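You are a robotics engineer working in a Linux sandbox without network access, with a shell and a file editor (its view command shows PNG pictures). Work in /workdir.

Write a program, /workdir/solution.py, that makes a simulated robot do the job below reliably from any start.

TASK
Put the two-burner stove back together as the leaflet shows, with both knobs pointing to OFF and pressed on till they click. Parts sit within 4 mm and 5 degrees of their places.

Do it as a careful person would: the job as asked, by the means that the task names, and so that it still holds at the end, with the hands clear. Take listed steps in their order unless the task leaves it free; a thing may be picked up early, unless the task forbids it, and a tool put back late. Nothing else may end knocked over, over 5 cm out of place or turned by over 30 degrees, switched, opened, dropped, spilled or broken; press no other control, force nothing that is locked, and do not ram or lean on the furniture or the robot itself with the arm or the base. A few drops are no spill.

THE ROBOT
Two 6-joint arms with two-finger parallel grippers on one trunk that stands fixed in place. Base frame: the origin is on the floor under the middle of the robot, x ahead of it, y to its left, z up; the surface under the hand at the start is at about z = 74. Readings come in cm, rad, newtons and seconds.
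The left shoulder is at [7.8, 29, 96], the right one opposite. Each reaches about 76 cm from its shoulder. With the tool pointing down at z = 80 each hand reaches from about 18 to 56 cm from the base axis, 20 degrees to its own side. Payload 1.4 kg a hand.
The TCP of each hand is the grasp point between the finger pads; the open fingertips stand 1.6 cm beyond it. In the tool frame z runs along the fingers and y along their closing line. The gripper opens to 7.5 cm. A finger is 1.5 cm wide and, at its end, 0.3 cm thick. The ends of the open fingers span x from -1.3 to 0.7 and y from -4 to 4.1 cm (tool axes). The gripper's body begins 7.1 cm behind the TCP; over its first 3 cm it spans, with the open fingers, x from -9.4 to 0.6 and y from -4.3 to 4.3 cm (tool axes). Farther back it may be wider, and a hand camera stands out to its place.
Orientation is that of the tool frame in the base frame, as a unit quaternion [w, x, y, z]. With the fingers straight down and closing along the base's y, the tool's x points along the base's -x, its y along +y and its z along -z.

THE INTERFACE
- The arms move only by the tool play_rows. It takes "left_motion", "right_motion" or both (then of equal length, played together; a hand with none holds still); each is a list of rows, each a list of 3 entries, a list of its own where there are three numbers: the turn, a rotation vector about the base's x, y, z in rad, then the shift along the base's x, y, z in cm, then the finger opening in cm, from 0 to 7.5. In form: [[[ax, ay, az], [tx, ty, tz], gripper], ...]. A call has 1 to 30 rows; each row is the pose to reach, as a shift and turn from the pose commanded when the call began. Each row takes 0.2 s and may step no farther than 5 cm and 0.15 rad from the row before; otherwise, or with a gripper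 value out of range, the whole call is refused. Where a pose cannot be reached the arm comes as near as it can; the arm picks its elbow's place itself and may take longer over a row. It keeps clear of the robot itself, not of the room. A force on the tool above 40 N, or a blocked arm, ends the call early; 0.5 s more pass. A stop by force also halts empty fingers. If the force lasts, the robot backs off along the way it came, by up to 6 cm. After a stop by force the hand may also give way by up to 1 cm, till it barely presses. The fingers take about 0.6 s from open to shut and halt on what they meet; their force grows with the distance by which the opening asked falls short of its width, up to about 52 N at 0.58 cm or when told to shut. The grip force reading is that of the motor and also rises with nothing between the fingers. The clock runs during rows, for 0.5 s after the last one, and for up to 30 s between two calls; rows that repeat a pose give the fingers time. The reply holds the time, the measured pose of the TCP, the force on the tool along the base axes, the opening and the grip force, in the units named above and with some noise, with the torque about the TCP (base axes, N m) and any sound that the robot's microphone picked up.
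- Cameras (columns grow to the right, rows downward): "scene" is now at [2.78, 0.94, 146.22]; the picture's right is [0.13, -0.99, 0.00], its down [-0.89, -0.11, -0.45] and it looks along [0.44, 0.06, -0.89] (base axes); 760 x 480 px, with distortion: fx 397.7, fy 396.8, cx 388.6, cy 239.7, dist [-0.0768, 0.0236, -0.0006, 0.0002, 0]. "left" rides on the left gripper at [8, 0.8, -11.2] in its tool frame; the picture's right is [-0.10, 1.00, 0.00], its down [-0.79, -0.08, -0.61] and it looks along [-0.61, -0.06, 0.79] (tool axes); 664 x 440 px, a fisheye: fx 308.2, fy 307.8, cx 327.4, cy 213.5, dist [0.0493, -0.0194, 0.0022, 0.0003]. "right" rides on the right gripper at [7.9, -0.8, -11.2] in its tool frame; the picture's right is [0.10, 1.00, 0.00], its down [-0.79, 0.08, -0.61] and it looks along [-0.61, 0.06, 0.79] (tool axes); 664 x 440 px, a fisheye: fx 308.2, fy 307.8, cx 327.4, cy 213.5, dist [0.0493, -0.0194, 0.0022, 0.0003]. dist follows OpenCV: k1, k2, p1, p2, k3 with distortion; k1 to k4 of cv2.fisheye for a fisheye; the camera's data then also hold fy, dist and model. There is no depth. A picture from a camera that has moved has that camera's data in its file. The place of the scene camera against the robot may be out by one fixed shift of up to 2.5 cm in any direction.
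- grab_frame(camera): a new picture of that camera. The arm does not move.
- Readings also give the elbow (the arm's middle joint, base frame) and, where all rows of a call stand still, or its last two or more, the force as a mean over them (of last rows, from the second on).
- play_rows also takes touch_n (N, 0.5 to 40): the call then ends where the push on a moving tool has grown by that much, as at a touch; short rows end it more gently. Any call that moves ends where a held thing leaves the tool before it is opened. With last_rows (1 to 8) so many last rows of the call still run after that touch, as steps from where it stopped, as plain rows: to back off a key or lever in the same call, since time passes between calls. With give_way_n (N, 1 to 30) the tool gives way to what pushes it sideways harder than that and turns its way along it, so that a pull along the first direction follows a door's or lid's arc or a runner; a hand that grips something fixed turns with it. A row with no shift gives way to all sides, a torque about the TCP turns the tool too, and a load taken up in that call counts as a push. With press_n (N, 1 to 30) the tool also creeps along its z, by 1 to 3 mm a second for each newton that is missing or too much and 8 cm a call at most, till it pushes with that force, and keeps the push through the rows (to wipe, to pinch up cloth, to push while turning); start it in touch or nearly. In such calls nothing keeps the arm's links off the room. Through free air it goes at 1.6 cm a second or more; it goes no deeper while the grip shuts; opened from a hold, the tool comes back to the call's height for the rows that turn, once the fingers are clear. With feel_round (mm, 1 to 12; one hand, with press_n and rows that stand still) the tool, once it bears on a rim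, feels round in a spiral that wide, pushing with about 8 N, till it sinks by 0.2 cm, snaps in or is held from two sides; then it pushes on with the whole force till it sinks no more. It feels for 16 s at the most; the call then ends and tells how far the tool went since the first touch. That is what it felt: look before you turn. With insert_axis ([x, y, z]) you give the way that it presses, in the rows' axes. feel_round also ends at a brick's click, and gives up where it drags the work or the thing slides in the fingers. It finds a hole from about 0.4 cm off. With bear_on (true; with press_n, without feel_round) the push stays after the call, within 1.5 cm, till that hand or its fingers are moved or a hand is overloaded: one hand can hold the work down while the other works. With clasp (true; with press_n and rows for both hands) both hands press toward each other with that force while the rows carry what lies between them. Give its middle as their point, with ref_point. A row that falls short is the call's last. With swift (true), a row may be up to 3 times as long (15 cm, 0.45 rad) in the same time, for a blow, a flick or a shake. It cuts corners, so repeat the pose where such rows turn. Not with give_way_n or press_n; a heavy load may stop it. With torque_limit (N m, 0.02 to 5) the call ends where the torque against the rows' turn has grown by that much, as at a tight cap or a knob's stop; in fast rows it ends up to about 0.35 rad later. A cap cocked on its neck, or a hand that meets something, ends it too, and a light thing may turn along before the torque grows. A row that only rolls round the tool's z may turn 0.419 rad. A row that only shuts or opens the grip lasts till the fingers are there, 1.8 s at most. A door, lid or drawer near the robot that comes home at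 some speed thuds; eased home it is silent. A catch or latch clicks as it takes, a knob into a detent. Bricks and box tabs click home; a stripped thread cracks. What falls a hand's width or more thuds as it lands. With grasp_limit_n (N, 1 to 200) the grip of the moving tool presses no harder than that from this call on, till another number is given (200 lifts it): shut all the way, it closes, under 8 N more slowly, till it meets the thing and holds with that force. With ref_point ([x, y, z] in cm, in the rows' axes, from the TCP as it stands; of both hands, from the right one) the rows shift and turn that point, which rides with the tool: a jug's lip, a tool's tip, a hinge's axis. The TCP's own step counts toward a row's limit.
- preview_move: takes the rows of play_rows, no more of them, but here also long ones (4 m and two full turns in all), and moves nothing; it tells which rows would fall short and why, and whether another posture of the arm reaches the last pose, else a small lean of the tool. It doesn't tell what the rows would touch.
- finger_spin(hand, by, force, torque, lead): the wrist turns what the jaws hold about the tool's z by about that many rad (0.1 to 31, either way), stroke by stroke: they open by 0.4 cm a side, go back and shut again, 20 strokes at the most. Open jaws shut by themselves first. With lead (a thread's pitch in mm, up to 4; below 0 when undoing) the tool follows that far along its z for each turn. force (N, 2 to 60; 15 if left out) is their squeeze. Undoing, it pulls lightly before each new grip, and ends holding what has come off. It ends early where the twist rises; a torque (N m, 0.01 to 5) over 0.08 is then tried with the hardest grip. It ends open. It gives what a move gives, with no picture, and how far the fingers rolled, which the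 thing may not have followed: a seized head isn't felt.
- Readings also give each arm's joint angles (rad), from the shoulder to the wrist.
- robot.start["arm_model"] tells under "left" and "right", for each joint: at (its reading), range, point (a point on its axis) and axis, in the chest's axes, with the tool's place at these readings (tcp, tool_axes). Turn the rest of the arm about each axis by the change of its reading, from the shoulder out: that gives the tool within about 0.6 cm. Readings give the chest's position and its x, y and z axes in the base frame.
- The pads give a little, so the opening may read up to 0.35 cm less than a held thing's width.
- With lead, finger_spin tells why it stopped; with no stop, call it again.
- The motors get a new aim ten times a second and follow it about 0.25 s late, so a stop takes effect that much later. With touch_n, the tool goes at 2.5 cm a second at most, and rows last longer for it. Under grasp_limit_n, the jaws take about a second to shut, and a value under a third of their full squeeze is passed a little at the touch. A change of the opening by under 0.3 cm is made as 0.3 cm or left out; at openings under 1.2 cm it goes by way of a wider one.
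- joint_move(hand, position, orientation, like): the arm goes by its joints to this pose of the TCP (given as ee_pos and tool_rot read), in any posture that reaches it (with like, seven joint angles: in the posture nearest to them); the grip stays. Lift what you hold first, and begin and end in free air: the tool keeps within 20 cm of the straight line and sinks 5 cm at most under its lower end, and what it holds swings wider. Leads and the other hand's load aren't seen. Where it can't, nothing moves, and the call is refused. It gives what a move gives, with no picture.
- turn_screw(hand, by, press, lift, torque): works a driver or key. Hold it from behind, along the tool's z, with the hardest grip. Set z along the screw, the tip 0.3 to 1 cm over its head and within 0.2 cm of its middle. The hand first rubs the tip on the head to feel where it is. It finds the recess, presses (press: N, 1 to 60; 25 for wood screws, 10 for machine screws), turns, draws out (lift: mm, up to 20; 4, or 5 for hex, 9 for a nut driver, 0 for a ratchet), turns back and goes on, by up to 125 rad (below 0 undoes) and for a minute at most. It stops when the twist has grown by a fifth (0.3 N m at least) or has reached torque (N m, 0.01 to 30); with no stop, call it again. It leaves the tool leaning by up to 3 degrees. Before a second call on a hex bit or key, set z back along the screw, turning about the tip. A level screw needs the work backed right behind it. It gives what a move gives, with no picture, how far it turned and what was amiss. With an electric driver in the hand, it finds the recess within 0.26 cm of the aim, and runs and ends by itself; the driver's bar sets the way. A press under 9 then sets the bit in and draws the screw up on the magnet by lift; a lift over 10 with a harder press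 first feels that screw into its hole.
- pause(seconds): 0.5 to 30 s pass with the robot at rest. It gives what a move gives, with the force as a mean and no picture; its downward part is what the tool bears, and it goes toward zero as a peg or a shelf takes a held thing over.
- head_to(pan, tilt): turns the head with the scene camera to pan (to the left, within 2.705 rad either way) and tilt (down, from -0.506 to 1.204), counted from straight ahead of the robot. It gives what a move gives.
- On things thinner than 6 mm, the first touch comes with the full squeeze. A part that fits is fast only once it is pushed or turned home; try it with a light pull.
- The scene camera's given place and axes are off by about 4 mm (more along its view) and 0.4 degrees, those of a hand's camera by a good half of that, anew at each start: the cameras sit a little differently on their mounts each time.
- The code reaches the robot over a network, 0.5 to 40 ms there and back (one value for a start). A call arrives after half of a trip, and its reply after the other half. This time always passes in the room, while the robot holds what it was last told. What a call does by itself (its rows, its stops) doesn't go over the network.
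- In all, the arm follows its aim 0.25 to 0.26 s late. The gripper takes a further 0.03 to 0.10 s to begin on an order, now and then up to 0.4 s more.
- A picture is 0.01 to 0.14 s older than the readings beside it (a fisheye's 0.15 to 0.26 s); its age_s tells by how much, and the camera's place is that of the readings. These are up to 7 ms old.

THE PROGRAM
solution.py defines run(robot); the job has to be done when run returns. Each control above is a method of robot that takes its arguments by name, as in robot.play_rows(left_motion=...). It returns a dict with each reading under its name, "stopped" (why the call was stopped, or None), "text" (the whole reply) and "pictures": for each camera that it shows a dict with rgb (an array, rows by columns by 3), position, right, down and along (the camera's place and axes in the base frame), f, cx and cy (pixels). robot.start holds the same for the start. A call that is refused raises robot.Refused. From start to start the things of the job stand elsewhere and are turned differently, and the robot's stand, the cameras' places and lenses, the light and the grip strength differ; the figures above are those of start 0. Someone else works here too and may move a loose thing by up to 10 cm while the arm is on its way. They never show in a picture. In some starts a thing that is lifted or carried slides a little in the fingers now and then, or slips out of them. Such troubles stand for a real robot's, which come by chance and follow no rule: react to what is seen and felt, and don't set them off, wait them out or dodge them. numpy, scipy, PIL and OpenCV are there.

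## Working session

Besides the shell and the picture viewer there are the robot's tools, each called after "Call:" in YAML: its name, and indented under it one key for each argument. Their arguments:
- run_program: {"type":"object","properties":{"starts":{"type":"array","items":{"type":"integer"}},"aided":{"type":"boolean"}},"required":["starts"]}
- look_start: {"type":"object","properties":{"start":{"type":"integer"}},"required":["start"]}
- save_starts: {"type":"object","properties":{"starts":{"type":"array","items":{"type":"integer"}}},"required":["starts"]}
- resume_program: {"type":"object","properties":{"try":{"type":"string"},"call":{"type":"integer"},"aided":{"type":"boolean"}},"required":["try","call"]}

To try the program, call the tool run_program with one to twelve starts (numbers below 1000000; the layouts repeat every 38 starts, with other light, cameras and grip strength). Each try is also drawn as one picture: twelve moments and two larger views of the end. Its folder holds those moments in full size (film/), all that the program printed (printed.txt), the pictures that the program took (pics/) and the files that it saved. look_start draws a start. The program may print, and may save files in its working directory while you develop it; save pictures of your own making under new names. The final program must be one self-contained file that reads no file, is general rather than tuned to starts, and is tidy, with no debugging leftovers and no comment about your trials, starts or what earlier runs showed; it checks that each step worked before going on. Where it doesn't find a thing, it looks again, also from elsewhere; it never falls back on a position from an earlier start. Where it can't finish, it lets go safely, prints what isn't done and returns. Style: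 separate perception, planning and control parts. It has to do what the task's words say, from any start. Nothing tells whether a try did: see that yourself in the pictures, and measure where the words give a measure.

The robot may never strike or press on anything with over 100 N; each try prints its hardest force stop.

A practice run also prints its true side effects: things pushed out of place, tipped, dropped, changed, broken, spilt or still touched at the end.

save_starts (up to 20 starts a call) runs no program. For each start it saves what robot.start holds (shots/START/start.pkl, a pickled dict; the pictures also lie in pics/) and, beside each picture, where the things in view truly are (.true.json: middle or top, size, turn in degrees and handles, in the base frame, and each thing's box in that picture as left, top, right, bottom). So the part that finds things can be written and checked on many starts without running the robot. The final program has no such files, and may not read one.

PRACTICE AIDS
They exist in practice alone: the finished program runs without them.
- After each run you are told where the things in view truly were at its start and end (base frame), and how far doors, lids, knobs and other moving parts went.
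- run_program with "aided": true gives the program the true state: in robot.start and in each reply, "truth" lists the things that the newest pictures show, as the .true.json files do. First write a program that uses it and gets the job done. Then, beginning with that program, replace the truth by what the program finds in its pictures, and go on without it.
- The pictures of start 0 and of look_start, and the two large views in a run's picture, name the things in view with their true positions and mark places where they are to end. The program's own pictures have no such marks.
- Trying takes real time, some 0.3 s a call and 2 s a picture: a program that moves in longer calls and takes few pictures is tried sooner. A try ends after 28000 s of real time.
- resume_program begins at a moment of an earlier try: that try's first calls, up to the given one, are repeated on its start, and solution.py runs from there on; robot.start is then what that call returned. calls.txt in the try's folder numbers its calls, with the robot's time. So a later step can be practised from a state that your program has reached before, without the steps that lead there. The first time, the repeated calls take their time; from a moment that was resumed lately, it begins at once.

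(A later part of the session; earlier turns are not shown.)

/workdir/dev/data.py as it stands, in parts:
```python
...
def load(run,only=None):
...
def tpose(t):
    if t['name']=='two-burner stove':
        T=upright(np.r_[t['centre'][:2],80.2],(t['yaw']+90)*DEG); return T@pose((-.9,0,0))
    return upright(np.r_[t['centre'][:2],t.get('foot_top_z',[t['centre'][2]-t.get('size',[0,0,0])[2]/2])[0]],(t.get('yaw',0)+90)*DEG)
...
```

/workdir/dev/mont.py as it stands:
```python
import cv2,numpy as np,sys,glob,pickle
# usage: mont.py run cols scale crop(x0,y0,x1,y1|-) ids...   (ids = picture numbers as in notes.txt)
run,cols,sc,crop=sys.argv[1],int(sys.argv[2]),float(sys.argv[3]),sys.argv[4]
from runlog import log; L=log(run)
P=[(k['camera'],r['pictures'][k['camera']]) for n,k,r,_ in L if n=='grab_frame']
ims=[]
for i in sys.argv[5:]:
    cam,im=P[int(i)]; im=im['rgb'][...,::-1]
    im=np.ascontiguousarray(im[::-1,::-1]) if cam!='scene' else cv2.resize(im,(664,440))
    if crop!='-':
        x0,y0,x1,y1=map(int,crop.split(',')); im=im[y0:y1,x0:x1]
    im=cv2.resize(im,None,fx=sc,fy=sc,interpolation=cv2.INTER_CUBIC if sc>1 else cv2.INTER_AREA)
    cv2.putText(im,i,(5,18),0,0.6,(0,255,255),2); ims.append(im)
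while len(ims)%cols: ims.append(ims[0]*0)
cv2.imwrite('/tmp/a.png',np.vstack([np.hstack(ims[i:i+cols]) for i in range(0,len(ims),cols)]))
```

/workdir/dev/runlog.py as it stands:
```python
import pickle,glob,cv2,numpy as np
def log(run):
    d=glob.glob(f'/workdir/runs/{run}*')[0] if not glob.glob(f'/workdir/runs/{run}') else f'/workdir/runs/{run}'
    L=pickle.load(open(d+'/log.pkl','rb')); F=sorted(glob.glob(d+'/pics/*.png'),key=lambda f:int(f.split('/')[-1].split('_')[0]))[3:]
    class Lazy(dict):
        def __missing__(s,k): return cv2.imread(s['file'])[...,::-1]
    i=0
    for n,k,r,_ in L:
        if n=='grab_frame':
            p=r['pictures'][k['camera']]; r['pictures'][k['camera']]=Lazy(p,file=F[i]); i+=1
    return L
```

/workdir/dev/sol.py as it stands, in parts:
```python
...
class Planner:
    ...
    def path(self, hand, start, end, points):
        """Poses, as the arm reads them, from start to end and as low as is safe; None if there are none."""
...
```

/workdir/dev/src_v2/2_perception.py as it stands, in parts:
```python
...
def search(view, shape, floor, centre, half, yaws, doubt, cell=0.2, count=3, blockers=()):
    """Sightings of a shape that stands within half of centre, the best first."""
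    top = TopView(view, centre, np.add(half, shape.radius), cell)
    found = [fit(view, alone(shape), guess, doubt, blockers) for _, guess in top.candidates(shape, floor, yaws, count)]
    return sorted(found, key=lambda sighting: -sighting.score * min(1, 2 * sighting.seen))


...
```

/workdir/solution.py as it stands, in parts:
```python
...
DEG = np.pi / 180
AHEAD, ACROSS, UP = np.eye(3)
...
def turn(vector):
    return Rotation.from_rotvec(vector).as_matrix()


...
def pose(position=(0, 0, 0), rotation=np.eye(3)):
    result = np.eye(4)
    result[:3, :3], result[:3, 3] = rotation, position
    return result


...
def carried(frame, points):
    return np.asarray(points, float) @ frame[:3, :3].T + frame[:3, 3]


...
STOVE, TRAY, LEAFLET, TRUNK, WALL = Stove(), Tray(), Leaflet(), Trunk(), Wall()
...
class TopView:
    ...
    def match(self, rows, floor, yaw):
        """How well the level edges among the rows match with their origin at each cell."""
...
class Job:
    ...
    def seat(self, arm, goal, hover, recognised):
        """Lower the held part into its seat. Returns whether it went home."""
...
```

```bash
cd /workdir/dev && cat > /tmp/t45.py <<'E'
import sys,pickle,numpy as np
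sys.path.insert(0,'/workdir/dev')
from runlog import log
L=log('024_start45')
for i,(n,k,r,_) in enumerate(L):
    if 160<=i<=230:
        if n=='grab_frame':
            T={t['name']:t for t in r['truth']}
            c=T.get('small burner cup'); s=T.get('two-burner stove'); p=T.get('right drip pan')
            if i<170: print(s, p)
            print(i,'   truth',c['centre'],c.get('tilt'))
        elif n=='play_rows':
            m=k['left_motion']
            print(i,len(m),np.round(np.array(m[-1][0])*57.3,1),np.round(m[-1][1],2),r['left_ee_pos'],r['left_joint angles'] if 'left_joint angles' in r else '', r['left_contact_force'], (r['stopped'] or '')[:200])
E
python /tmp/t45.py
```

```text
160 30 [ -0.1  -1.2 -96.4] [-12.56 -33.85   9.04] [48.27, 6.44, 88.28] [0.52, 0.482, 0.0, 1.7, 0.33, 1.651, 0.169] [1.6, -1.2, -0.8] 
161 8 [ -0.3  -0.1 -23.3] [-5.08 -6.32  1.88] [43.23, 0.02, 90.22] [0.653, 0.433, 0.0, 1.695, 0.377, 1.484, -0.047] [3.6, -3.2, -1.1] 
{'name': 'two-burner stove', 'centre': [41.1, 11.6, 77.7], 'size': [47.0, 28.8, 7.4], 'yaw': -89.0, 'tilt': 0, 'foot_top_z': [74.0, 81.4]} None
163    truth [43.8, -0.2, 88.8] 1
164 7 [ 0.1 -0.1 -0.1] [ 0.1  -0.14 -6.28] [43.3, -0.1, 84.17] [0.653, 0.531, 0.0, 1.808, 0.166, 1.484, -0.047] [0.0, -0.4, 1.4] 
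165 6 [-0.4 -0.1 -0.7] [-0.02 -0.14  0.07] [43.24, -0.24, 84.19] [0.654, 0.531, 0.0, 1.812, 0.157, 1.475, -0.058] [0.0, 0.4, 0.2] 
{'name': 'two-burner stove', 'centre': [41.1, 11.6, 77.7], 'size': [47.0, 28.8, 7.4], 'yaw': -89.0, 'tilt': 0, 'foot_top_z': [74.0, 81.4]} None
167    truth [43.8, -0.5, 82.8] 1
168 4 [-0.7  0.3 -0.1] [ 0.06  0.01 -1.67] [43.15, -0.17, 83.46] [0.651, 0.545, 0.0, 1.817, 0.145, 1.468, -0.058] [1.5, -0.6, 0.2] stopped in row 4 (left hand): the force on the tool changed by as much as was asked; the commanded pose now lies on the row's line, as far along as the tool got
170    truth [43.6, -0.4, 82.1] 1
171 3 [0. 0. 0.] [0. 0. 2.] [43.44, -0.28, 85.2] [0.649, 0.517, 0.0, 1.789, 0.192, 1.464, -0.061] [0.5, -0.2, -1.4] 
172 6 [-0.2  3.  -0.5] [ 0.7  -0.51 -1.34] [43.94, -0.72, 84.12] [0.635, 0.579, 0.0, 1.719, 0.236, 1.422, -0.059] [-0.4, 0.1, 0.3] 
173 6 [0.5 0.7 0.6] [-0.14  0.21  0.03] [43.78, -0.62, 84.23] [0.635, 0.581, 0.0, 1.705, 0.264, 1.424, -0.054] [0.0, -0.5, 1.9] 
174 6 [0.1 0.  0.2] [ 0.    0.08 -0.05] [43.78, -0.53, 84.2] [0.634, 0.579, 0.0, 1.709, 0.264, 1.424, -0.054] [0.0, -1.1, 1.6] 
176    truth [44.2, -0.9, 82.8] 3
177 6 [-0.9 -0.3  0.2] [ 0.13  0.04 -0.06] [43.87, -0.48, 84.18] [0.632, 0.576, 0.0, 1.724, 0.239, 1.421, -0.049] [-0.3, -0.1, 2.3] 
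179    truth [44.3, -0.8, 82.8] 3
180 6 [-1.1 -2.6  0.2] [ 0.   -0.06 -0.09] [43.88, -0.55, 84.03] [0.635, 0.555, 0.0, 1.785, 0.152, 1.431, -0.045] [-0.2, 0.2, 1.6] 
182    truth [44.4, -0.8, 82.7] 3
183 4 [ 0.6 -0.5 -0.2] [-0.03 -0.07 -1.62] [44.8, -1.23, 83.85] [0.635, 0.569, 0.0, 1.798, 0.072, 1.433, -0.045] [-0.1, 1.3, -0.1] stopped in row 4 (left hand): the force on the tool changed by as much as was asked; the commanded pose now lies on the row's line, as far along as the tool got
185    truth [45.4, -1.5, 82.5] 5
186 3 [0. 0. 0.] [0. 0. 2.] [44.33, -0.91, 85.39] [0.637, 0.532, 0.0, 1.775, 0.154, 1.433, -0.045] [0.2, 0.2, -2.1] 
187 6 [3.  2.2 0.1] [-1.57  1.15 -1.9 ] [42.7, 0.25, 83.8] [0.642, 0.529, 0.0, 1.819, 0.182, 1.449, -0.047] [0.4, -0.3, 0.9] 
188 6 [-0.9 -1.6 -0.3] [ 0.5  -0.42  0.21] [43.21, -0.19, 84.01] [0.649, 0.532, 0.0, 1.813, 0.155, 1.463, -0.047] [0.3, -0.7, 0.8] 
190    truth [43.8, -0.4, 82.7] 1
191 4 [-0.5 -0.  -0.3] [ 0.02 -0.01 -1.66] [43.1, -0.13, 83.36] [0.646, 0.543, 0.0, 1.829, 0.131, 1.452, -0.051] [-0.7, 0.2, 1.1] stopped in row 4 (left hand): the force on the tool changed by as much as was asked; the commanded pose now lies on the row's line, as far along as the tool got
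194    truth [43.7, -0.4, 82.0] 2
195 3 [0. 0. 0.] [0. 0. 2.] [43.31, -0.13, 85.27] [0.642, 0.508, 0.0, 1.803, 0.182, 1.45, -0.051] [-0.7, -0.2, -1.7] 
196 6 [-1.1  0.7 -0.4] [ 1.3  -0.5  -1.14] [44.59, -0.66, 84.4] [0.625, 0.569, 0.0, 1.744, 0.182, 1.421, -0.054] [0.4, -0.5, 1.4] 
197 6 [ 1.1  1.5 -0. ] [-0.61  0.3  -0.27] [43.94, -0.38, 84.1] [0.627, 0.571, 0.0, 1.738, 0.22, 1.415, -0.059] [-2.8, 1.1, 1.5] 
199    truth [44.4, -0.6, 82.8] 3
200 4 [-0.5 -1.7  0.3] [-0.07 -0.13 -1.73] [44.82, -1.1, 83.8] [0.63, 0.572, 0.0, 1.789, 0.086, 1.419, -0.058] [-3.7, 2.2, 0.2] stopped in row 4 (left hand): the force on the tool changed by as much as was asked; the commanded pose now lies on the row's line, as far along as the tool got
202    truth [45.4, -1.4, 82.5] 4
203 3 [0. 0. 0.] [0. 0. 2.] [44.57, -1.04, 85.32] [0.632, 0.543, 0.0, 1.763, 0.154, 1.419, -0.058] [-0.1, 1.1, -2.9] 
204 6 [2.3 0.9 0.6] [-1.76  0.9  -2.  ] [42.79, -0.07, 83.64] [0.646, 0.527, 0.0, 1.841, 0.131, 1.445, -0.056] [1.0, 0.6, 1.9] 
205 6 [-0.6 -0.9  0.3] [ 0.36 -0.14  0.27] [43.14, -0.22, 83.97] [0.649, 0.524, 0.0, 1.841, 0.115, 1.459, -0.052] [-0.2, 0.8, 1.2] 
207    truth [43.7, -0.4, 82.6] 1
208 4 [-0.5 -0.1 -0. ] [-0.04 -0.02 -1.62] [43.13, -0.2, 83.18] [0.648, 0.539, 0.0, 1.852, 0.093, 1.456, -0.051] [3.1, -0.8, -1.3] stopped in row 4 (left hand): the force on the tool changed by as much as was asked; the commanded pose now lies on the row's line, as far along as the tool got
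210    truth [43.7, -0.4, 81.8] 1
211 3 [0. 0. 0.] [0. 0. 2.] [43.25, -0.24, 85.13] [0.646, 0.501, 0.0, 1.829, 0.143, 1.452, -0.052] [-0.4, 0.0, -2.8] 
212 6 [-1.  -0.8  0.2] [ 0.95 -0.29 -1.07] [44.14, -0.5, 84.37] [0.635, 0.532, 0.0, 1.826, 0.093, 1.443, -0.051] [-0.9, -0.2, 0.9] 
213 6 [ 1.   0.8 -0.4] [-0.29  0.11 -0.32] [43.82, -0.37, 84.03] [0.639, 0.541, 0.0, 1.813, 0.124, 1.445, -0.051] [-0.3, -0.5, 0.6] 
215    truth [44.3, -0.7, 82.7] 2
216 4 [ 0.  -0.7 -0.2] [-0.01 -0.01 -1.72] [44.74, -1.13, 83.82] [0.641, 0.553, 0.0, 1.84, 0.017, 1.447, -0.056] [2.3, -2.5, 1.9] stopped in row 4 (left hand): the force on the tool changed by as much as was asked; the commanded pose now lies on the row's line, as far along as the tool got
218    truth [45.4, -1.4, 82.5] 5
219 3 [0. 0. 0.] [0. 0. 2.] [44.48, -0.84, 85.4] [0.639, 0.518, 0.0, 1.813, 0.096, 1.445, -0.058] [-1.2, 0.8, -1.6] 
220 6 [ 3.5  4.2 -0.4] [-1.32  0.63 -2.05] [43.12, -0.22, 83.62] [0.646, 0.552, 0.0, 1.791, 0.183, 1.449, -0.058] [-0.4, -0.2, 0.5] 
221 6 [-1.  -0.9  0.1] [ 0.29 -0.24  0.33] [43.4, -0.33, 84.01] [0.644, 0.545, 0.0, 1.794, 0.168, 1.445, -0.058] [-1.3, -0.1, 0.9] 
222 6 [-0.2 -0.1  0.1] [ 0.03 -0.09 -0.01] [43.4, -0.42, 83.93] [0.646, 0.548, 0.0, 1.792, 0.166, 1.445, -0.058] [0.5, 0.3, 1.9] 
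223 6 [-0.2 -0.1  0.1] [ 0.02 -0.03  0.03] [43.44, -0.56, 84.02] [0.648, 0.546, 0.0, 1.796, 0.157, 1.445, -0.056] [0.7, 1.5, 0.8] 
225    truth [44.0, -0.8, 82.7] 2
226 4 [-0.1  0.6  0.2] [-0.08  0.02 -1.66] [44.16, -1.07, 83.83] [0.646, 0.559, 0.0, 1.805, 0.094, 1.447, -0.052] [0.7, -1.3, 1.2] stopped in row 4 (left hand): the force on the tool changed by as much as was asked; the commanded pose now lies on the row's line, as far along as the tool got
228    truth [44.7, -1.4, 82.5] 5
229 3 [0. 0. 0.] [0. 0. 2.] [43.88, -0.83, 85.35] [0.646, 0.525, 0.0, 1.782, 0.168, 1.445, -0.052] [0.2, 0.2, -2.3] 
230 3 [0. 0. 0.] [0. 0. 2.] [43.82, -0.73, 87.43] [0.644, 0.487, 0.0, 1.749, 0.239, 1.445, -0.052] [0.7, 0.0, -3.2] 
```

```bash
cd /workdir/dev; cat final_err.py; python final_err.py 024
```

```text
import sys,os; sys.path.insert(0,'/workdir/dev')
from data import *
from collections import defaultdict
E=defaultdict(list)
for d in sorted(sum((glob.glob(f'/workdir/runs/{p}_*') for p in sys.argv[1:]),[])):
    if os.path.getsize(d+'/printed.txt')>5: continue
    L=pickle.load(open(d+'/log.pkl','rb'))
    T=[r for n,k,r,_ in L if n=='grab_frame'][-1].get('truth')
    if not T: continue
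    S=tpose(next(t for t in T if t['name']=='two-burner stove'))@pose((-.04,0,0))
    for t in T:
        if t['name'] in NAMES:
            p=carried(inv(S),t['centre']); side='left' if p[1]>0 else 'right'
            e=p[:2]-(STOVE.STEM if 'knob' in t['name'] else STOVE.BURNER)[side]
            if norm(e)<1: E[t['name'].split()[-1],side].append(e)
for k in sorted(E):
    e=np.array(E[k]); print(k,len(e),'mean',e.mean(0),'sd',e.std(0),'max',np.sort(norm(e,axis=1))[-4:])
('cap', 'left') 11 mean [0.03 0.02] sd [0.11 0.11] max [0.21 0.21 0.23 0.24]
('cap', 'right') 11 mean [ 0.15 -0.07] sd [0.07 0.1 ] max [0.23 0.23 0.32 0.32]
('cup', 'left') 11 mean [-0.01  0.02] sd [0.09 0.06] max [0.15 0.16 0.19 0.21]
('cup', 'right') 11 mean [ 0.06 -0.05] sd [0.07 0.05] max [0.11 0.15 0.19 0.2 ]
('knob', 'left') 11 mean [-0.02 -0.03] sd [0.03 0.06] max [0.1  0.12 0.12 0.13]
('knob', 'right') 11 mean [-0.   -0.02] sd [0.03 0.06] max [0.1  0.1  0.1  0.12]
('pan', 'left') 11 mean [-0.01  0.04] sd [0.1  0.09] max [0.16 0.19 0.19 0.24]
('pan', 'right') 11 mean [-0.   -0.03] sd [0.06 0.1 ] max [0.13 0.16 0.19 0.23]
('ring', 'left') 11 mean [0.   0.01] sd [0.13 0.09] max [0.19 0.21 0.21 0.23]
('ring', 'right') 11 mean [ 0.12 -0.04] sd [0.08 0.07] max [0.2  0.21 0.23 0.29]
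('support', 'left') 11 mean [ 0.   -0.01] sd [0.08 0.07] max [0.11 0.12 0.13 0.13]
('support', 'right') 11 mean [ 0.03 -0.04] sd [0.08 0.08] max [0.1  0.13 0.18 0.23]
```

```bash
cd /workdir/dev && cat > bias.py <<'E'
import sys,os,re; sys.path.insert(0,'/workdir/dev')
from data import *
from collections import defaultdict
rows=[]
SEATZ={'pan':80.8,'cup':81.5,'ring':82.7,'cap':83.6,'support':82.8,'knob':81.5}
PL={'pan':1.2,'cup':.95,'ring':.6,'cap':.45,'support':1.2,'knob':1.2}
for d in sorted(sum((glob.glob(f'/workdir/runs/{p}_*') for p in sys.argv[1:]),[])):
    if not os.path.exists(d+'/log.pkl'): continue
    L=pickle.load(open(d+'/log.pkl','rb')); seat={}; bias=0.11 if 'HELD_RIM_BIAS' in open(d+'/solution.py').read() else 0
    S=None
    for line in open(d+'/notes.txt'):
        m=re.match(r'\[(\d+),(\d+)\] +(.*)',line)
        if not m: continue
        i,txt=int(m[1]),m[3]
        vec=lambda: np.array(re.search(r'\[([^\]]*)\]',txt)[1].split(),float)
        if txt.startswith('=='):
            mm=re.match(r'== (.*) (left|right) (final|rest|slide) cost \S+ tilt (\S+) w (\S+) \S+ yaws (\S+) (\S+)',txt)
            name,hand,tilt,yaw=mm[1],mm[2],float(mm[4]),float(mm[7]); trial=0
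        elif txt.startswith('seat '): seat[name]=vec()[3:5]
        elif txt.startswith('down') or txt.startswith('servo'):
            T=L[i-1][2].get('truth') or []
            st=[t for t in T if t['name']=='two-burner stove']
            if st: S=tpose(st[0])@pose((-.04,0,0))
            kind=name.split()[-1]; side='left' if name.split()[0] in('left','large') else 'right'
            c=[t for t in T if t['name']==name or (kind in('pan','support','knob') and t['name'].endswith(kind))]
            if not c or S is None: continue
            goal=carried(S,np.r_[(STOVE.STEM if kind=='knob' else STOVE.BURNER)[side],0]); goal[2]=SEATZ[kind]
            t=min(c,key=lambda t:norm(t['centre']-goal)); true=t['centre']-goal
            v=vec(); base={'ring':'burner cup','cap':'flame ring'}.get(kind)
            off=np.r_[0.6*seat.get(name.split()[0]+' '+base,np.zeros(2)),0] if base else np.zeros(3)
            down=txt.startswith('down')
            if down: per=v[3:]+off; trial+=1
            elif trial==0: per=-v[3:]+off+(0,0,PL[kind]+.55)
            else: continue
            R=turn(UP*yaw*DEG)
            e=R.T@(per-true)
            if kind in('cup','ring','cap'): e[0]+=bias
            rows.append((os.path.basename(d),name,kind,side,hand,tilt,down,trial,R.T@per,R.T@true,e,'as much as' in (L[i-3][2].get('stopped') or '')+(L[i-4][2].get('stopped') or '')))
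pickle.dump(rows,open('/tmp/bias.pkl','wb'))
G=defaultdict(list)
for r in rows:
    if not r[6] and r[2] in('cup','ring','cap'): G[r[2],r[3],r[4],int(r[5]>15)+int(r[5]>30)].append(r[10])
for k in sorted(G):
    e=np.array(G[k]); print(k,len(e),'raw err mean',e.mean(0),'sd',e.std(0))
print('failed downs')
for r in rows:
    if r[6] and r[8][2]>0.5*PL[r[2]]: print(r[0],r[1],r[4],r[5],r[7],'per',r[8],'true',r[9],r[11])
E
python bias.py 020 022 023 024
```

```text
('cap', 'left', 'left', 0) 12 raw err mean [0.01 0.01 0.04] sd [0.08 0.05 0.04]
('cap', 'left', 'left', 1) 2 raw err mean [ 0.09  0.02 -0.01] sd [0.09 0.01 0.01]
('cap', 'left', 'left', 2) 2 raw err mean [ 0.05 -0.03  0.07] sd [0.01 0.04 0.02]
('cap', 'left', 'right', 0) 5 raw err mean [-0.   -0.03  0.04] sd [0.07 0.04 0.02]
('cap', 'left', 'right', 1) 17 raw err mean [ 0.13 -0.   -0.03] sd [0.07 0.07 0.04]
('cap', 'left', 'right', 2) 20 raw err mean [0.11 0.   0.02] sd [0.09 0.07 0.06]
('cap', 'right', 'left', 0) 8 raw err mean [ 0.03  0.   -0.01] sd [0.05 0.05 0.04]
('cap', 'right', 'left', 1) 15 raw err mean [ 0.14  0.03 -0.  ] sd [0.09 0.07 0.04]
('cap', 'right', 'left', 2) 18 raw err mean [ 0.13 -0.01 -0.02] sd [0.08 0.05 0.05]
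('cap', 'right', 'right', 0) 8 raw err mean [ 0.05 -0.01 -0.01] sd [0.08 0.05 0.05]
('cup', 'left', 'left', 0) 34 raw err mean [ 0.11 -0.   -0.08] sd [0.07 0.05 0.06]
('cup', 'left', 'left', 1) 1 raw err mean [0.12 0.1  0.  ] sd [0. 0. 0.]
('cup', 'left', 'right', 1) 9 raw err mean [ 0.14  0.05 -0.01] sd [0.04 0.06 0.03]
('cup', 'left', 'right', 2) 17 raw err mean [ 0.21 -0.03 -0.03] sd [0.12 0.07 0.06]
('cup', 'right', 'left', 0) 3 raw err mean [ 0.07 -0.06 -0.05] sd [0.02 0.02 0.08]
('cup', 'right', 'left', 1) 25 raw err mean [0.12 0.04 0.01] sd [0.07 0.07 0.04]
('cup', 'right', 'left', 2) 25 raw err mean [ 0.04 -0.02  0.05] sd [0.09 0.05 0.05]
('cup', 'right', 'right', 0) 8 raw err mean [ 0.09  0.   -0.08] sd [0.06 0.04 0.05]
('ring', 'left', 'left', 0) 45 raw err mean [ 0.16  0.01 -0.16] sd [0.08 0.05 0.1 ]
('ring', 'left', 'left', 1) 6 raw err mean [ 0.11 -0.01 -0.12] sd [0.08 0.03 0.07]
('ring', 'right', 'right', 0) 42 raw err mean [ 0.07 -0.   -0.07] sd [0.07 0.04 0.06]
('ring', 'right', 'right', 1) 4 raw err mean [ 0.05  0.07 -0.05] sd [0.03 0.09 0.03]
('ring', 'right', 'right', 2) 9 raw err mean [ 0.21 -0.01 -0.02] sd [0.07 0.04 0.04]
failed downs
020_start17 large burner cap right 36.0 1 per [0.28 0.22 0.45] true [0.19 0.27 0.4 ] False
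020_start17 large burner cap right 36.0 2 per [0.39 0.16 0.46] true [0.26 0.2  0.4 ] False
020_start17 large burner cap right 36.0 3 per [0.46 0.12 0.46] true [0.33 0.13 0.4 ] False
022_start38 large burner cap right 36.0 1 per [0.59 0.1  0.43] true [0.38 0.03 0.5 ] False
022_start38 large burner cap right 36.0 2 per [0.43 0.12 0.42] true [0.16 0.   0.4 ] False
022_start48 large flame ring left 0.0 2 per [-0.12  0.04  0.31] true [-0.39  0.1   0.5 ] False
022_start48 large flame ring left 0.0 3 per [-0.15  0.06  0.35] true [-0.39  0.1   0.6 ] True
022_start48 large burner cap left 36.0 1 per [ 0.52 -0.11  0.64] true [ 0.45 -0.09  0.5 ] True
023_start46 small burner cap left 27.0 1 per [0.09 0.18 0.61] true [-0.17  0.11  0.6 ] True
023_start7 large burner cap left 0.0 1 per [-0.16 -0.04  0.24] true [-0.19  0.02  0.2 ] True
024_start101 large burner cap right 15.0 1 per [-0.05 -0.14  0.38] true [ 0.22 -0.08  0.3 ] False
024_start101 large burner cap right 15.0 2 per [ 0.02 -0.17  0.37] true [ 0.29 -0.15  0.3 ] False
024_start101 large burner cap right 15.0 3 per [ 0.03 -0.12  0.36] true [ 0.29 -0.15  0.3 ] False
024_start101 large burner cap right 15.0 4 per [ 0.14 -0.02  0.39] true [ 0.43 -0.01  0.4 ] False
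024_start101 large burner cap right 15.0 5 per [0.03 0.03 0.38] true [ 0.29 -0.01  0.3 ] False
024_start101 large burner cap right 15.0 6 per [0.25 0.43 0.6 ] true [0.43 0.42 0.6 ] True
024_start45 small burner cup left 36.0 1 per [-0.38 -0.09  0.78] true [ 0.03 -0.03  0.6 ] True
024_start45 small burner cup left 36.0 2 per [1.4  0.28 1.28] true [2.09 0.43 1.  ] True
024_start45 small burner cup left 36.0 3 per [-0.65 -0.06  0.83] true [0.1  0.04 0.5 ] True
024_start45 small burner cup left 36.0 4 per [1.14 0.31 1.32] true [2.02 0.5  1.  ] True
024_start45 small burner cup left 36.0 5 per [-0.9  -0.12  0.65] true [0.1  0.04 0.3 ] True
024_start45 small burner cup left 36.0 6 per [1.12 0.33 1.28] true [2.02 0.5  1.  ] True
024_start45 small burner cup left 36.0 7 per [ 0.65 -0.01  1.32] true [1.52 0.02 1.  ] True
024_start78 small burner cup left 36.0 1 per [-0.1  -0.05  0.79] true [0.09 0.03 0.7 ] True
024_start78 small burner cup left 36.0 2 per [0.27 0.01 1.07] true [0.59 0.07 1.  ] True
024_start78 small burner cup left 36.0 3 per [-0.21  0.01  0.82] true [0.16 0.1  0.7 ] True
024_start78 small burner cup left 36.0 4 per [1.14 0.16 0.92] true [1.51 0.09 1.  ] False
```

```bash
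cd /workdir/dev && grep -c HELD_RIM_BIAS ../runs/02[0-4]_start*/solution.py | awk -F'[_:]' '{print $1,$NF}' | sort | uniq -c; python bias.py 019 020 022 023 | head -24; python bias.py 024 | head -22
```

```text
     12 ../runs/020 0
     12 ../runs/022 0
     12 ../runs/023 0
     12 ../runs/024 2
('cap', 'left', 'left', 0) 11 raw err mean [ 0.02 -0.    0.04] sd [0.08 0.05 0.04]
('cap', 'left', 'left', 1) 1 raw err mean [0.01 0.01 0.  ] sd [0. 0. 0.]
('cap', 'left', 'left', 2) 2 raw err mean [ 0.05 -0.03  0.07] sd [0.01 0.04 0.02]
('cap', 'left', 'right', 0) 4 raw err mean [ 0.01 -0.05  0.04] sd [0.07 0.02 0.02]
('cap', 'left', 'right', 1) 18 raw err mean [0.94 1.38 0.11] sd [3.3  5.71 0.59]
('cap', 'left', 'right', 2) 14 raw err mean [ 0.16 -0.   -0.01] sd [0.07 0.07 0.03]
('cap', 'right', 'left', 0) 6 raw err mean [ 0.04 -0.   -0.01] sd [0.06 0.06 0.05]
('cap', 'right', 'left', 1) 14 raw err mean [ 0.16  0.03 -0.01] sd [0.09 0.07 0.04]
('cap', 'right', 'left', 2) 20 raw err mean [ 0.16 -0.04 -0.02] sd [0.06 0.07 0.05]
('cap', 'right', 'right', 0) 9 raw err mean [-0.    0.01  0.01] sd [0.12 0.03 0.06]
('cup', 'left', 'left', 0) 32 raw err mean [ 0.11 -0.   -0.08] sd [0.06 0.05 0.05]
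('cup', 'left', 'left', 1) 1 raw err mean [ 0.21 -0.01 -0.02] sd [0. 0. 0.]
('cup', 'left', 'right', 1) 7 raw err mean [ 0.14  0.07 -0.02] sd [0.04 0.03 0.01]
('cup', 'left', 'right', 2) 15 raw err mean [ 0.21 -0.03 -0.03] sd [0.11 0.07 0.06]
('cup', 'right', 'left', 0) 2 raw err mean [ 0.06 -0.06  0.  ] sd [0.   0.02 0.06]
('cup', 'right', 'left', 1) 19 raw err mean [ 0.15  0.04 -0.  ] sd [0.06 0.07 0.03]
('cup', 'right', 'left', 2) 20 raw err mean [ 0.07 -0.03  0.03] sd [0.07 0.05 0.05]
('cup', 'right', 'right', 0) 8 raw err mean [ 0.1   0.01 -0.1 ] sd [0.07 0.04 0.02]
('cup', 'right', 'right', 1) 1 raw err mean [ 0.23 -0.02  0.02] sd [0. 0. 0.]
('ring', 'left', 'left', 0) 36 raw err mean [ 0.16  0.   -0.17] sd [0.06 0.05 0.09]
('ring', 'left', 'left', 1) 7 raw err mean [ 0.1  -0.01 -0.11] sd [0.07 0.04 0.06]
('ring', 'right', 'right', 0) 34 raw err mean [ 0.08 -0.01 -0.08] sd [0.07 0.04 0.07]
('ring', 'right', 'right', 1) 5 raw err mean [ 0.07  0.02 -0.07] sd [0.05 0.07 0.04]
('ring', 'right', 'right', 2) 10 raw err mean [ 0.23 -0.01 -0.02] sd [0.06 0.03 0.03]
('cap', 'left', 'left', 0) 2 raw err mean [-0.08  0.07  0.08] sd [0.01 0.02 0.03]
('cap', 'left', 'left', 1) 1 raw err mean [ 0.18  0.03 -0.01] sd [0. 0. 0.]
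('cap', 'left', 'right', 0) 2 raw err mean [-0.05  0.02  0.04] sd [0.03 0.   0.  ]
('cap', 'left', 'right', 1) 3 raw err mean [ 0.13 -0.03 -0.02] sd [0.08 0.06 0.04]
('cap', 'left', 'right', 2) 9 raw err mean [ 0.06 -0.    0.07] sd [0.08 0.05 0.05]
('cap', 'right', 'left', 0) 2 raw err mean [ 0.01  0.01 -0.01] sd [0.02 0.01 0.02]
('cap', 'right', 'left', 1) 2 raw err mean [0.06 0.07 0.02] sd [0.04 0.05 0.01]
('cap', 'right', 'left', 2) 5 raw err mean [ 0.04 -0.04  0.02] sd [0.06 0.06 0.03]
('cap', 'right', 'right', 0) 4 raw err mean [-0.01 -0.05  0.02] sd [0.07 0.03 0.05]
('cup', 'left', 'left', 0) 7 raw err mean [ 0.07  0.01 -0.07] sd [0.09 0.03 0.06]
('cup', 'left', 'left', 1) 1 raw err mean [0.12 0.1  0.  ] sd [0. 0. 0.]
('cup', 'left', 'right', 1) 2 raw err mean [ 0.12 -0.01  0.01] sd [0.04 0.08 0.05]
('cup', 'left', 'right', 2) 3 raw err mean [ 0.18 -0.05 -0.01] sd [0.15 0.08 0.05]
('cup', 'right', 'left', 0) 1 raw err mean [ 0.1  -0.07 -0.14] sd [0. 0. 0.]
('cup', 'right', 'left', 1) 6 raw err mean [0.05 0.04 0.04] sd [0.04 0.05 0.02]
('cup', 'right', 'left', 2) 8 raw err mean [0.   0.   0.07] sd [0.1  0.05 0.05]
('cup', 'right', 'right', 0) 3 raw err mean [ 0.04 -0.02 -0.04] sd [0.05 0.02 0.04]
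('ring', 'left', 'left', 0) 15 raw err mean [ 0.16  0.02 -0.13] sd [0.1  0.04 0.09]
('ring', 'left', 'left', 1) 1 raw err mean [ 0.23  0.05 -0.18] sd [0. 0. 0.]
('ring', 'right', 'right', 0) 13 raw err mean [ 0.05 -0.01 -0.06] sd [0.06 0.05 0.05]
('ring', 'right', 'right', 1) 1 raw err mean [ 0.08  0.17 -0.06] sd [0. 0. 0.]
('ring', 'right', 'right', 2) 1 raw err mean [0.1  0.02 0.04] sd [0. 0. 0.]
```

```bash
cd /workdir/dev && cat > slips.py <<'E'
import sys,os,re,glob,pickle,numpy as np
n=0
for d in sorted(sum((glob.glob(f'/workdir/runs/{p}_*') for p in sys.argv[1:]),[])):
    if not os.path.exists(d+'/log.pkl'): continue
    n+=1
    lines=open(d+'/notes.txt').read().split('\n'); name=None
    for j,line in enumerate(lines):
        mm=re.search(r'== (.*) (left|right) (final|rest|slide).* tilt (\S+) w (\S+)',line)
        if mm: name=mm.groups()
        if 'SETBACK' in line and ('left the tool' in line or 'slipped' in line):
            kind=name[0].split()[-1]
            before=[l for l in lines[:j] if ' T ' in l and kind in l][-1:]
            after=[l for l in lines[j:j+25] if ' T ' in l and kind in l][:1]
            print(os.path.basename(d),name,lines[j].split()[0],re.search(r'row \d+|slipped',line)[0],[re.sub(r'.*T [a-z ]*','',b) for b in before+after],'FAIL' if os.path.getsize(d+'/printed.txt')>5 else '')
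print(n,'runs')
E
python slips.py 013 014 015 016 017 018 019 020 021 022 023 024
```

```text
Traceback (most recent call last):
  File "/workdir/dev/slips.py", line 11, in <module>
    kind=name[0].split()[-1]
         ~~~~^^^
TypeError: 'NoneType' object is not subscriptable
```

```bash
cd /workdir/dev && ls ../runs | cut -d_ -f1 | uniq -c | tr '\n' ' '; python slips.py 016 017 018 019 020 021 022 023 024
```

```text
      1 002       1 004       1 005       2 006       8 007       1 008       1 009       1 010       1 011       1 012       1 013       8 014       1 015       8 016       1 017       3 018       8 019      12 020      12 022      12 023      12 024 016_start11 ('large burner cup', 'right', 'rest', '48.00', '5.80') [105,26] row 5 ['[68.7, -22.0, 77.3] 5', '[69.6, -22.4, 75.1] 4'] 
019_start16 ('large burner cup', 'right', 'rest', '45.00', '1.18') [112,26] row 19 ['[76.5, -30.9, 76.8] 4', '[38.9, 33.5, 75.4] 0'] FAIL
019_start22 ('large burner cup', 'left', 'final', '8.00', '5.80') [138,30] row 1 ['[37.1, 14.3, 81.2] 0', '[36.9, 14.3, 84.0] 0'] 
019_start22 ('right pan support', 'right', 'final', '8.00', '0.45') [373,85] row 3 ['[49.1, 14.2, 82.8] 0', '[54.8, -45.2, 77.0] 0'] 
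019_start25 ('small burner cap', 'right', 'final', '0.00', '5.00') [341,78] row 7 ['[30.6, 4.8, 83.4] 0', '[32.6, 2.7, 80.8] 0'] 
020_start13 ('left drip pan', 'left', 'final', '56.00', '0.40') [48,12] row 3 ['[46.1, 14.0, 87.8] 2', '[48.8, 15.3, 81.7] 9'] 
020_start17 ('left drip pan', 'left', 'final', '56.00', '0.40') [45,11] row 13 ['[36.9, 50.1, 77.9] 3', '[42.5, 39.6, 75.3] 3'] 
020_start17 ('left drip pan', 'left', 'final', '56.00', '0.40') [66,15] row 5 ['[42.6, 39.4, 78.0] 2', '[44.7, 37.6, 75.5] 3'] 
020_start7 ('small burner cap', 'left', 'final', '15.00', '5.00') [320,75] row 15 ['[42.3, 46.9, 77.7] 0', '[47.7, 37.1, 76.5] 90'] FAIL
022_start40 ('large flame ring', 'left', 'final', '15.00', '6.00') [179,42] row 10 ['[55.9, 35.4, 77.6] 1', '[55.5, 30.4, 75.7] 14'] 
022_start40 ('left pan support', 'left', 'final', '21.00', '0.45') [330,76] slipped ['[61.1, 49.7, 77.0] 0', '[60.5, 49.5, 78.9] 2'] 
022_start41 ('small burner cap', 'left', 'rest', '0.00', '5.00') [281,65] row 8 ['[35.8, 22.1, 77.8] 0', '[33.7, 18.0, 74.9] 15'] FAIL
022_start45 ('left drip pan', 'left', 'final', '56.00', '0.40') [45,11] row 5 ['[36.8, 64.3, 76.7] 12', '[36.7, 63.6, 75.0] 0'] FAIL
022_start9 ('large burner cap', 'right', 'final', '27.00', '6.20') [223,52] row 3 ['[32.7, -30.7, 77.8] 0'] 
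023_start45 ('large burner cap', 'right', 'rest', '0.00', '6.20') [272,62] slipped ['[43.2, -19.5, 75.0] 0', '[43.2, -19.6, 77.6] 0'] 
023_start46 ('small burner cap', 'left', 'final', '27.00', '5.00') [319,75] row 3 ['[52.0, 23.6, 83.6] 1', '[48.9, 46.8, 75.0] 0'] 
024_start45 ('small burner cup', 'left', 'final', '27.00', '4.60') [271,61] row 13 ['[61.4, 43.8, 78.1] 1', '[56.1, 36.2, 75.0] 180'] FAIL
024_start91 ('right pan support', 'right', 'final', '32.00', '0.45') [411,92] row 4 ['[61.4, -55.5, 78.9] 2', '[60.5, -55.8, 77.0] 0'] 
024_start94 ('large flame ring', 'left', 'final', '8.00', '6.00') [174,41] row 9 ['[49.0, 31.3, 77.7] 0', '[48.8, 24.5, 75.6] 24'] 
024_start98 ('large burner cap', 'right', 'final', '36.00', '6.20') [256,62] row 5 ['[40.8, -30.1, 77.2] 3', '[38.3, -29.1, 75.0] 0'] 
024_start98 ('right pan support', 'right', 'final', '8.00', '0.45') [373,90] row 6 ['[55.3, -45.1, 79.1] 1', '[53.8, -45.4, 77.0] 0'] 
68 runs
```

```bash
cd /workdir/dev && grep -a "==\|SETBACK\|no route\| T \|survey large" ../runs/024_start94/notes.txt | awk -F'[][,]' '$2>=90 && $2<=400' | grep -av "T .*8[0-9]\.[0-9]\]" | cut -c1-130 | head -70
```

```text
[99,24] == large burner cup right final cost 2.84 tilt 27.00 w 5.80 0.00 yaws 75.19 44.80
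[112,27]       T large burner cup [54.6, -32.5, 78.0] 1
[129,31] == small burner cup left final cost 3.27 tilt 32.00 w 4.60 0.00 yaws 0.01 -45.20
[144,34]       T small burner cup [58.1, 30.6, 78.0] 1
[161,38] == large flame ring left final cost 0.17 tilt 8.00 w 6.00 0.00 yaws 16.12 -30.20
[173,41]       T large flame ring [49.0, 31.3, 77.7] 0
[174,41] SETBACK stopped in row 9 (left hand): the held thing left the tool; the commanded pose i 0.00
[180,42]       T large flame ring [48.8, 24.5, 75.6] 24
[180,42] survey large flame ring [48.92 24.52] 0.31 [ 0.31  0.05 -1.   -1.  ]
[180,42] survey large burner cap [ 37.28 -33.58] 0.38 [ 0.38 -1.   -1.   -1.  ]
[180,42] == large flame ring left final cost 5.21 tilt 36.00 w 6.00 0.00 yaws -44.68 -30.20
[183,43] == large flame ring left final cost 3.72 tilt 36.00 w 6.00 0.00 yaws -89.68 -30.20
[186,44] SETBACK it isn't where it was 7.45
[193,45] survey large flame ring [48.93 24.52] 0.11 [ 0.11  0.04 -1.   -1.  ]
[193,45] survey large burner cap [ 37.29 -33.58] 0.38 [ 0.38 -1.   -1.   -1.  ]
[193,45] == large flame ring left final cost 5.31 tilt 36.00 w 6.00 0.00 yaws -44.67 -0.20
[196,46] == large flame ring left final cost 4.60 tilt 24.00 w 6.00 0.00 yaws 90.33 -120.20
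[200,47] == large flame ring left rest cost 7.59 tilt 45.00 w 1.42 0 yaws -89.67 -90.20
[203,48] SETBACK it isn't where it was 2.25
[209,49] survey large flame ring [ 46.   -35.19] 0.04 [ 0.04 -1.   -1.   -1.  ]
[209,49] survey large burner cap [ 37.28 -33.57] 0.38 [ 0.38 -1.   -1.   -1.  ]
[209,49] == large flame ring right final cost 1.80 tilt 27.00 w 6.00 0.00 yaws -43.04 44.80
[212,50] SETBACK it isn't where it was 7.45
[218,51] survey large burner cap [ 37.28 -33.58] 0.37 [ 0.37 -1.   -1.   -1.  ]
[230,55] survey large burner cap [ 37.26 -33.56] 0.38 [ 0.38 -1.   -1.   -1.  ]
[232,56] survey large burner cap [ 37.27 -33.55] 0.35 [ 0.35 -1.   -1.   -1.  ]
[234,57] survey large burner cap [ 37.34 -33.6 ] 0.37 [ 0.37 -1.   -1.   -1.  ]
[247,61] == large flame ring left final cost 3.95 tilt 12.00 w 6.00 0.00 yaws 72.02 -120.20
[250,62] == large flame ring left rest cost 8.12 tilt 45.00 w 1.42 0 yaws -62.98 -105.20
[256,64]       T small burner cap [40.5, 38.4, 75.0] 0
[262,65]       T large flame ring [48.6, 24.4, 78.0] 24
[274,67] == large flame ring left final cost 0.98 tilt 8.00 w 6.00 0.00 yaws -45.03 -0.20
[290,71]       T large flame ring [45.3, 8.9, 90.0] 1
[301,74] == small flame ring right final cost 0.19 tilt 8.00 w 4.80 0.00 yaws -15.03 14.80
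[315,77]       T small flame ring [46.7, -35.4, 77.8] 0
[318,78]       T small flame ring [45.5, -14.8, 90.0] 2
[329,81] == large burner cap right final cost 2.60 tilt 32.00 w 6.20 0.00 yaws 59.85 14.80
[341,84]       T large burner cap [37.7, -33.4, 77.7] 0
[345,85]       T large burner cap [45.1, 9.3, 90.6] 0
[358,88] == small burner cap left final cost 2.76 tilt 36.00 w 5.00 0.00 yaws -74.91 -45.20
[364,89] SETBACK it isn't where it was 6.65
[371,90] == small burner cap left final cost 2.36 tilt 36.00 w 5.00 0.00 yaws 15.05 -75.20
[383,93]       T small burner cap [40.3, 38.2, 77.8] 1
[387,94]       T small burner cap [45.6, -14.7, 90.7] 0
[400,97] == left pan support left final cost 0.25 tilt 8.00 w 0.45 0.00 yaws -4.81 -0.20
```

```bash
cd /workdir/dev && awk -F'[][,]' '$2>=180 && $2<=262' ../runs/024_start94/notes.txt | grep -av "survey [lsr][a-z]* [kbp]\|survey small\| T " | awk '!/candidate/ || $(NF-2)>0.5' | cut -c1-130 | head -70; python mont.py 024_start94 3 0.8 - 43 44 46 47 48 63
```

```text
[180,42] scene 0.00 0.67 [ 0.08  0.3  -0.04  0.02 -0.02 -0.17]
[180,42] survey large flame ring [48.92 24.52] 0.31 [ 0.31  0.05 -1.   -1.  ]
[180,42] == large flame ring left final cost 5.21 tilt 36.00 w 6.00 0.00 yaws -44.68 -30.20
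[183,43]   candidate large flame ring [48.62 24.59 74.36] 0.54 1.00 25.61
[183,43]   seen [25.4  -3.22 -0.   -0.3   0.07  0.52]
[183,43] == large flame ring left final cost 3.72 tilt 36.00 w 6.00 0.00 yaws -89.68 -30.20
[186,44]   candidate large flame ring [45.5  12.45 81.9 ] 0.54 0.34 2.32
[186,44] SETBACK it isn't where it was 7.45
[193,45] scene 0.00 0.67 [ 0.08  0.3  -0.04  0.02 -0.02 -0.17]
[193,45] survey large flame ring [48.93 24.52] 0.11 [ 0.11  0.04 -1.   -1.  ]
[193,45] == large flame ring left final cost 5.31 tilt 36.00 w 6.00 0.00 yaws -44.67 -0.20
[196,46]   candidate large flame ring [48.63 24.59 74.4 ] 0.58 1.00 25.55
[196,46]   seen [25.38 -2.98 -0.   -0.3   0.07  0.56]
[196,46] == large flame ring left final cost 4.60 tilt 24.00 w 6.00 0.00 yaws 90.33 -120.20
[200,47]   candidate large flame ring [48.48 25.19 73.94] 0.86 0.93 15.73
[200,47]   seen [-9.74  1.28  0.03 -0.15  0.61 -0.46]
[200,47] == large flame ring left rest cost 7.59 tilt 45.00 w 1.42 0 yaws -89.67 -90.20
[203,48] SETBACK it isn't where it was 2.25
[209,49] scene 0.00 0.67 [ 0.08  0.3  -0.04  0.02 -0.01 -0.17]
[209,49] survey large flame ring [ 46.   -35.19] 0.04 [ 0.04 -1.   -1.   -1.  ]
[209,49] == large flame ring right final cost 1.80 tilt 27.00 w 6.00 0.00 yaws -43.04 44.80
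[212,50] SETBACK it isn't where it was 7.45
[218,51] scene 0.00 0.67 [ 0.08  0.3  -0.04  0.02 -0.01 -0.17]
[221,52]   candidate large flame ring [ 37.19 -33.6   74.  ] 0.64 0.68 2.79
[221,52]   candidate large flame ring [ 37.23 -33.6   73.94] 0.64 0.68 2.84
[221,52]   candidate large flame ring [ 37.2  -33.6   73.99] 0.64 0.68 2.93
[221,52]   candidate large flame ring [ 37.24 -33.6   73.93] 0.64 0.68 3.11
[221,52]   candidate large flame ring [ 37.2  -33.6   73.99] 0.64 0.68 2.80
[227,54]   candidate large flame ring [ 37.04 -33.15  74.31] 0.61 0.80 1.00
[227,54]   candidate large flame ring [ 37.03 -33.13  74.32] 0.55 0.91 1.05
[227,54]   candidate large flame ring [ 37.03 -33.12  74.34] 0.51 0.97 1.05
[227,54]   candidate large flame ring [ 37.04 -33.14  74.31] 0.60 0.82 1.07
[227,54]   candidate large flame ring [ 37.03 -33.14  74.32] 0.55 0.89 1.15
[227,54]   candidate large flame ring [ 37.03 -33.12  74.34] 0.51 0.97 1.09
[227,54]   candidate large flame ring [ 37.03 -33.13  74.32] 0.55 0.89 1.05
[230,55] scene 0.00 0.67 [ 0.08  0.3  -0.03  0.01 -0.02 -0.16]
[232,56] scene 0.50 0.67 [ 0.01  0.35 -0.05 -0.05  0.23 -0.17]
[234,57] scene -0.50 0.68 [ 0.2   0.27 -0.03 -0.05 -0.25 -0.07]
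[240,59]   candidate large flame ring [ 37.24 -33.78  73.85] 0.64 0.69 2.96
[240,59]   candidate large flame ring [ 37.17 -33.79  73.91] 0.64 0.69 2.85
[240,59]   candidate large flame ring [ 45.55 -36.33  74.56] 0.51 0.59 8.59
[240,59]   candidate large flame ring [ 37.24 -33.78  73.84] 0.64 0.69 3.22
[240,59]   candidate large flame ring [ 37.17 -33.79  73.91] 0.64 0.69 3.10
[240,59]   candidate large flame ring [ 37.18 -33.79  73.91] 0.64 0.69 2.89
[243,60]   candidate large flame ring [44.93  8.91 80.66] 0.73 0.43 2.17
[243,60]   candidate large flame ring [44.9   9.06 80.81] 0.81 0.17 2.46
[243,60]   candidate large flame ring [ 46.57 -14.09  80.35] 0.52 0.80 26.74
[243,60]   candidate large flame ring [44.73  8.67 80.84] 0.65 0.46 2.89
[243,60]   candidate large flame ring [43.98  7.53 81.8 ] 0.61 0.75 6.86
[247,61]   candidate large flame ring [40.15 29.74 73.72] 0.57 0.59 7.75
[247,61]   candidate large flame ring [40.22 29.7  73.68] 0.56 0.57 6.63
[247,61]   candidate large flame ring [40.7  29.58 73.26] 0.55 0.36 5.17
[247,61]   candidate large flame ring [40.27 29.74 73.61] 0.54 0.51 9.40
[247,61]   candidate large flame ring [39.99 29.81 73.87] 0.54 0.71 9.93
[247,61]   candidate large flame ring [48.53 24.98 74.68] 0.68 1.00 24.56
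[247,61] == large flame ring left final cost 3.95 tilt 12.00 w 6.00 0.00 yaws 72.02 -120.20
[250,62]   candidate large flame ring [48.51 25.15 73.98] 0.91 0.82 19.92
[250,62]   seen [-4.64  0.35 -0.07 -0.02  0.17 -0.71]
[250,62] == large flame ring left rest cost 8.12 tilt 45.00 w 1.42 0 yaws -62.98 -105.20
[253,63]   candidate large flame ring [40.84 29.56 72.94] 0.53 0.43 6.78
[253,63]   candidate large flame ring [40.74 29.6  73.  ] 0.58 0.36 9.53
[253,63]   candidate large flame ring [48.82 24.99 74.27] 0.75 1.00 24.33
[253,63]   seen [ 4.42 -0.18  0.09  0.31 -0.16  0.3 ]
[256,64]   follow Socket [ 0.3   0.15  0.54 -0.16 -0.17  0.15] 0.72 0.83
[256,64]   seen [ 4.75  0.18  0.16  0.15 -0.33  0.45]
[258,64]   at it [ 0.07 -0.07 -0.1   0.06 -0.03  0.03]
[259,64]   grip width 1.45 1.42
[262,65]   follow Socket [ 0.33  3.92  1.57 -0.26  0.18 -0.06] 0.72 0.67
[262,65]   in hand [ 0.33  3.92  1.55 -0.25 -0.15  0.1 ]
```

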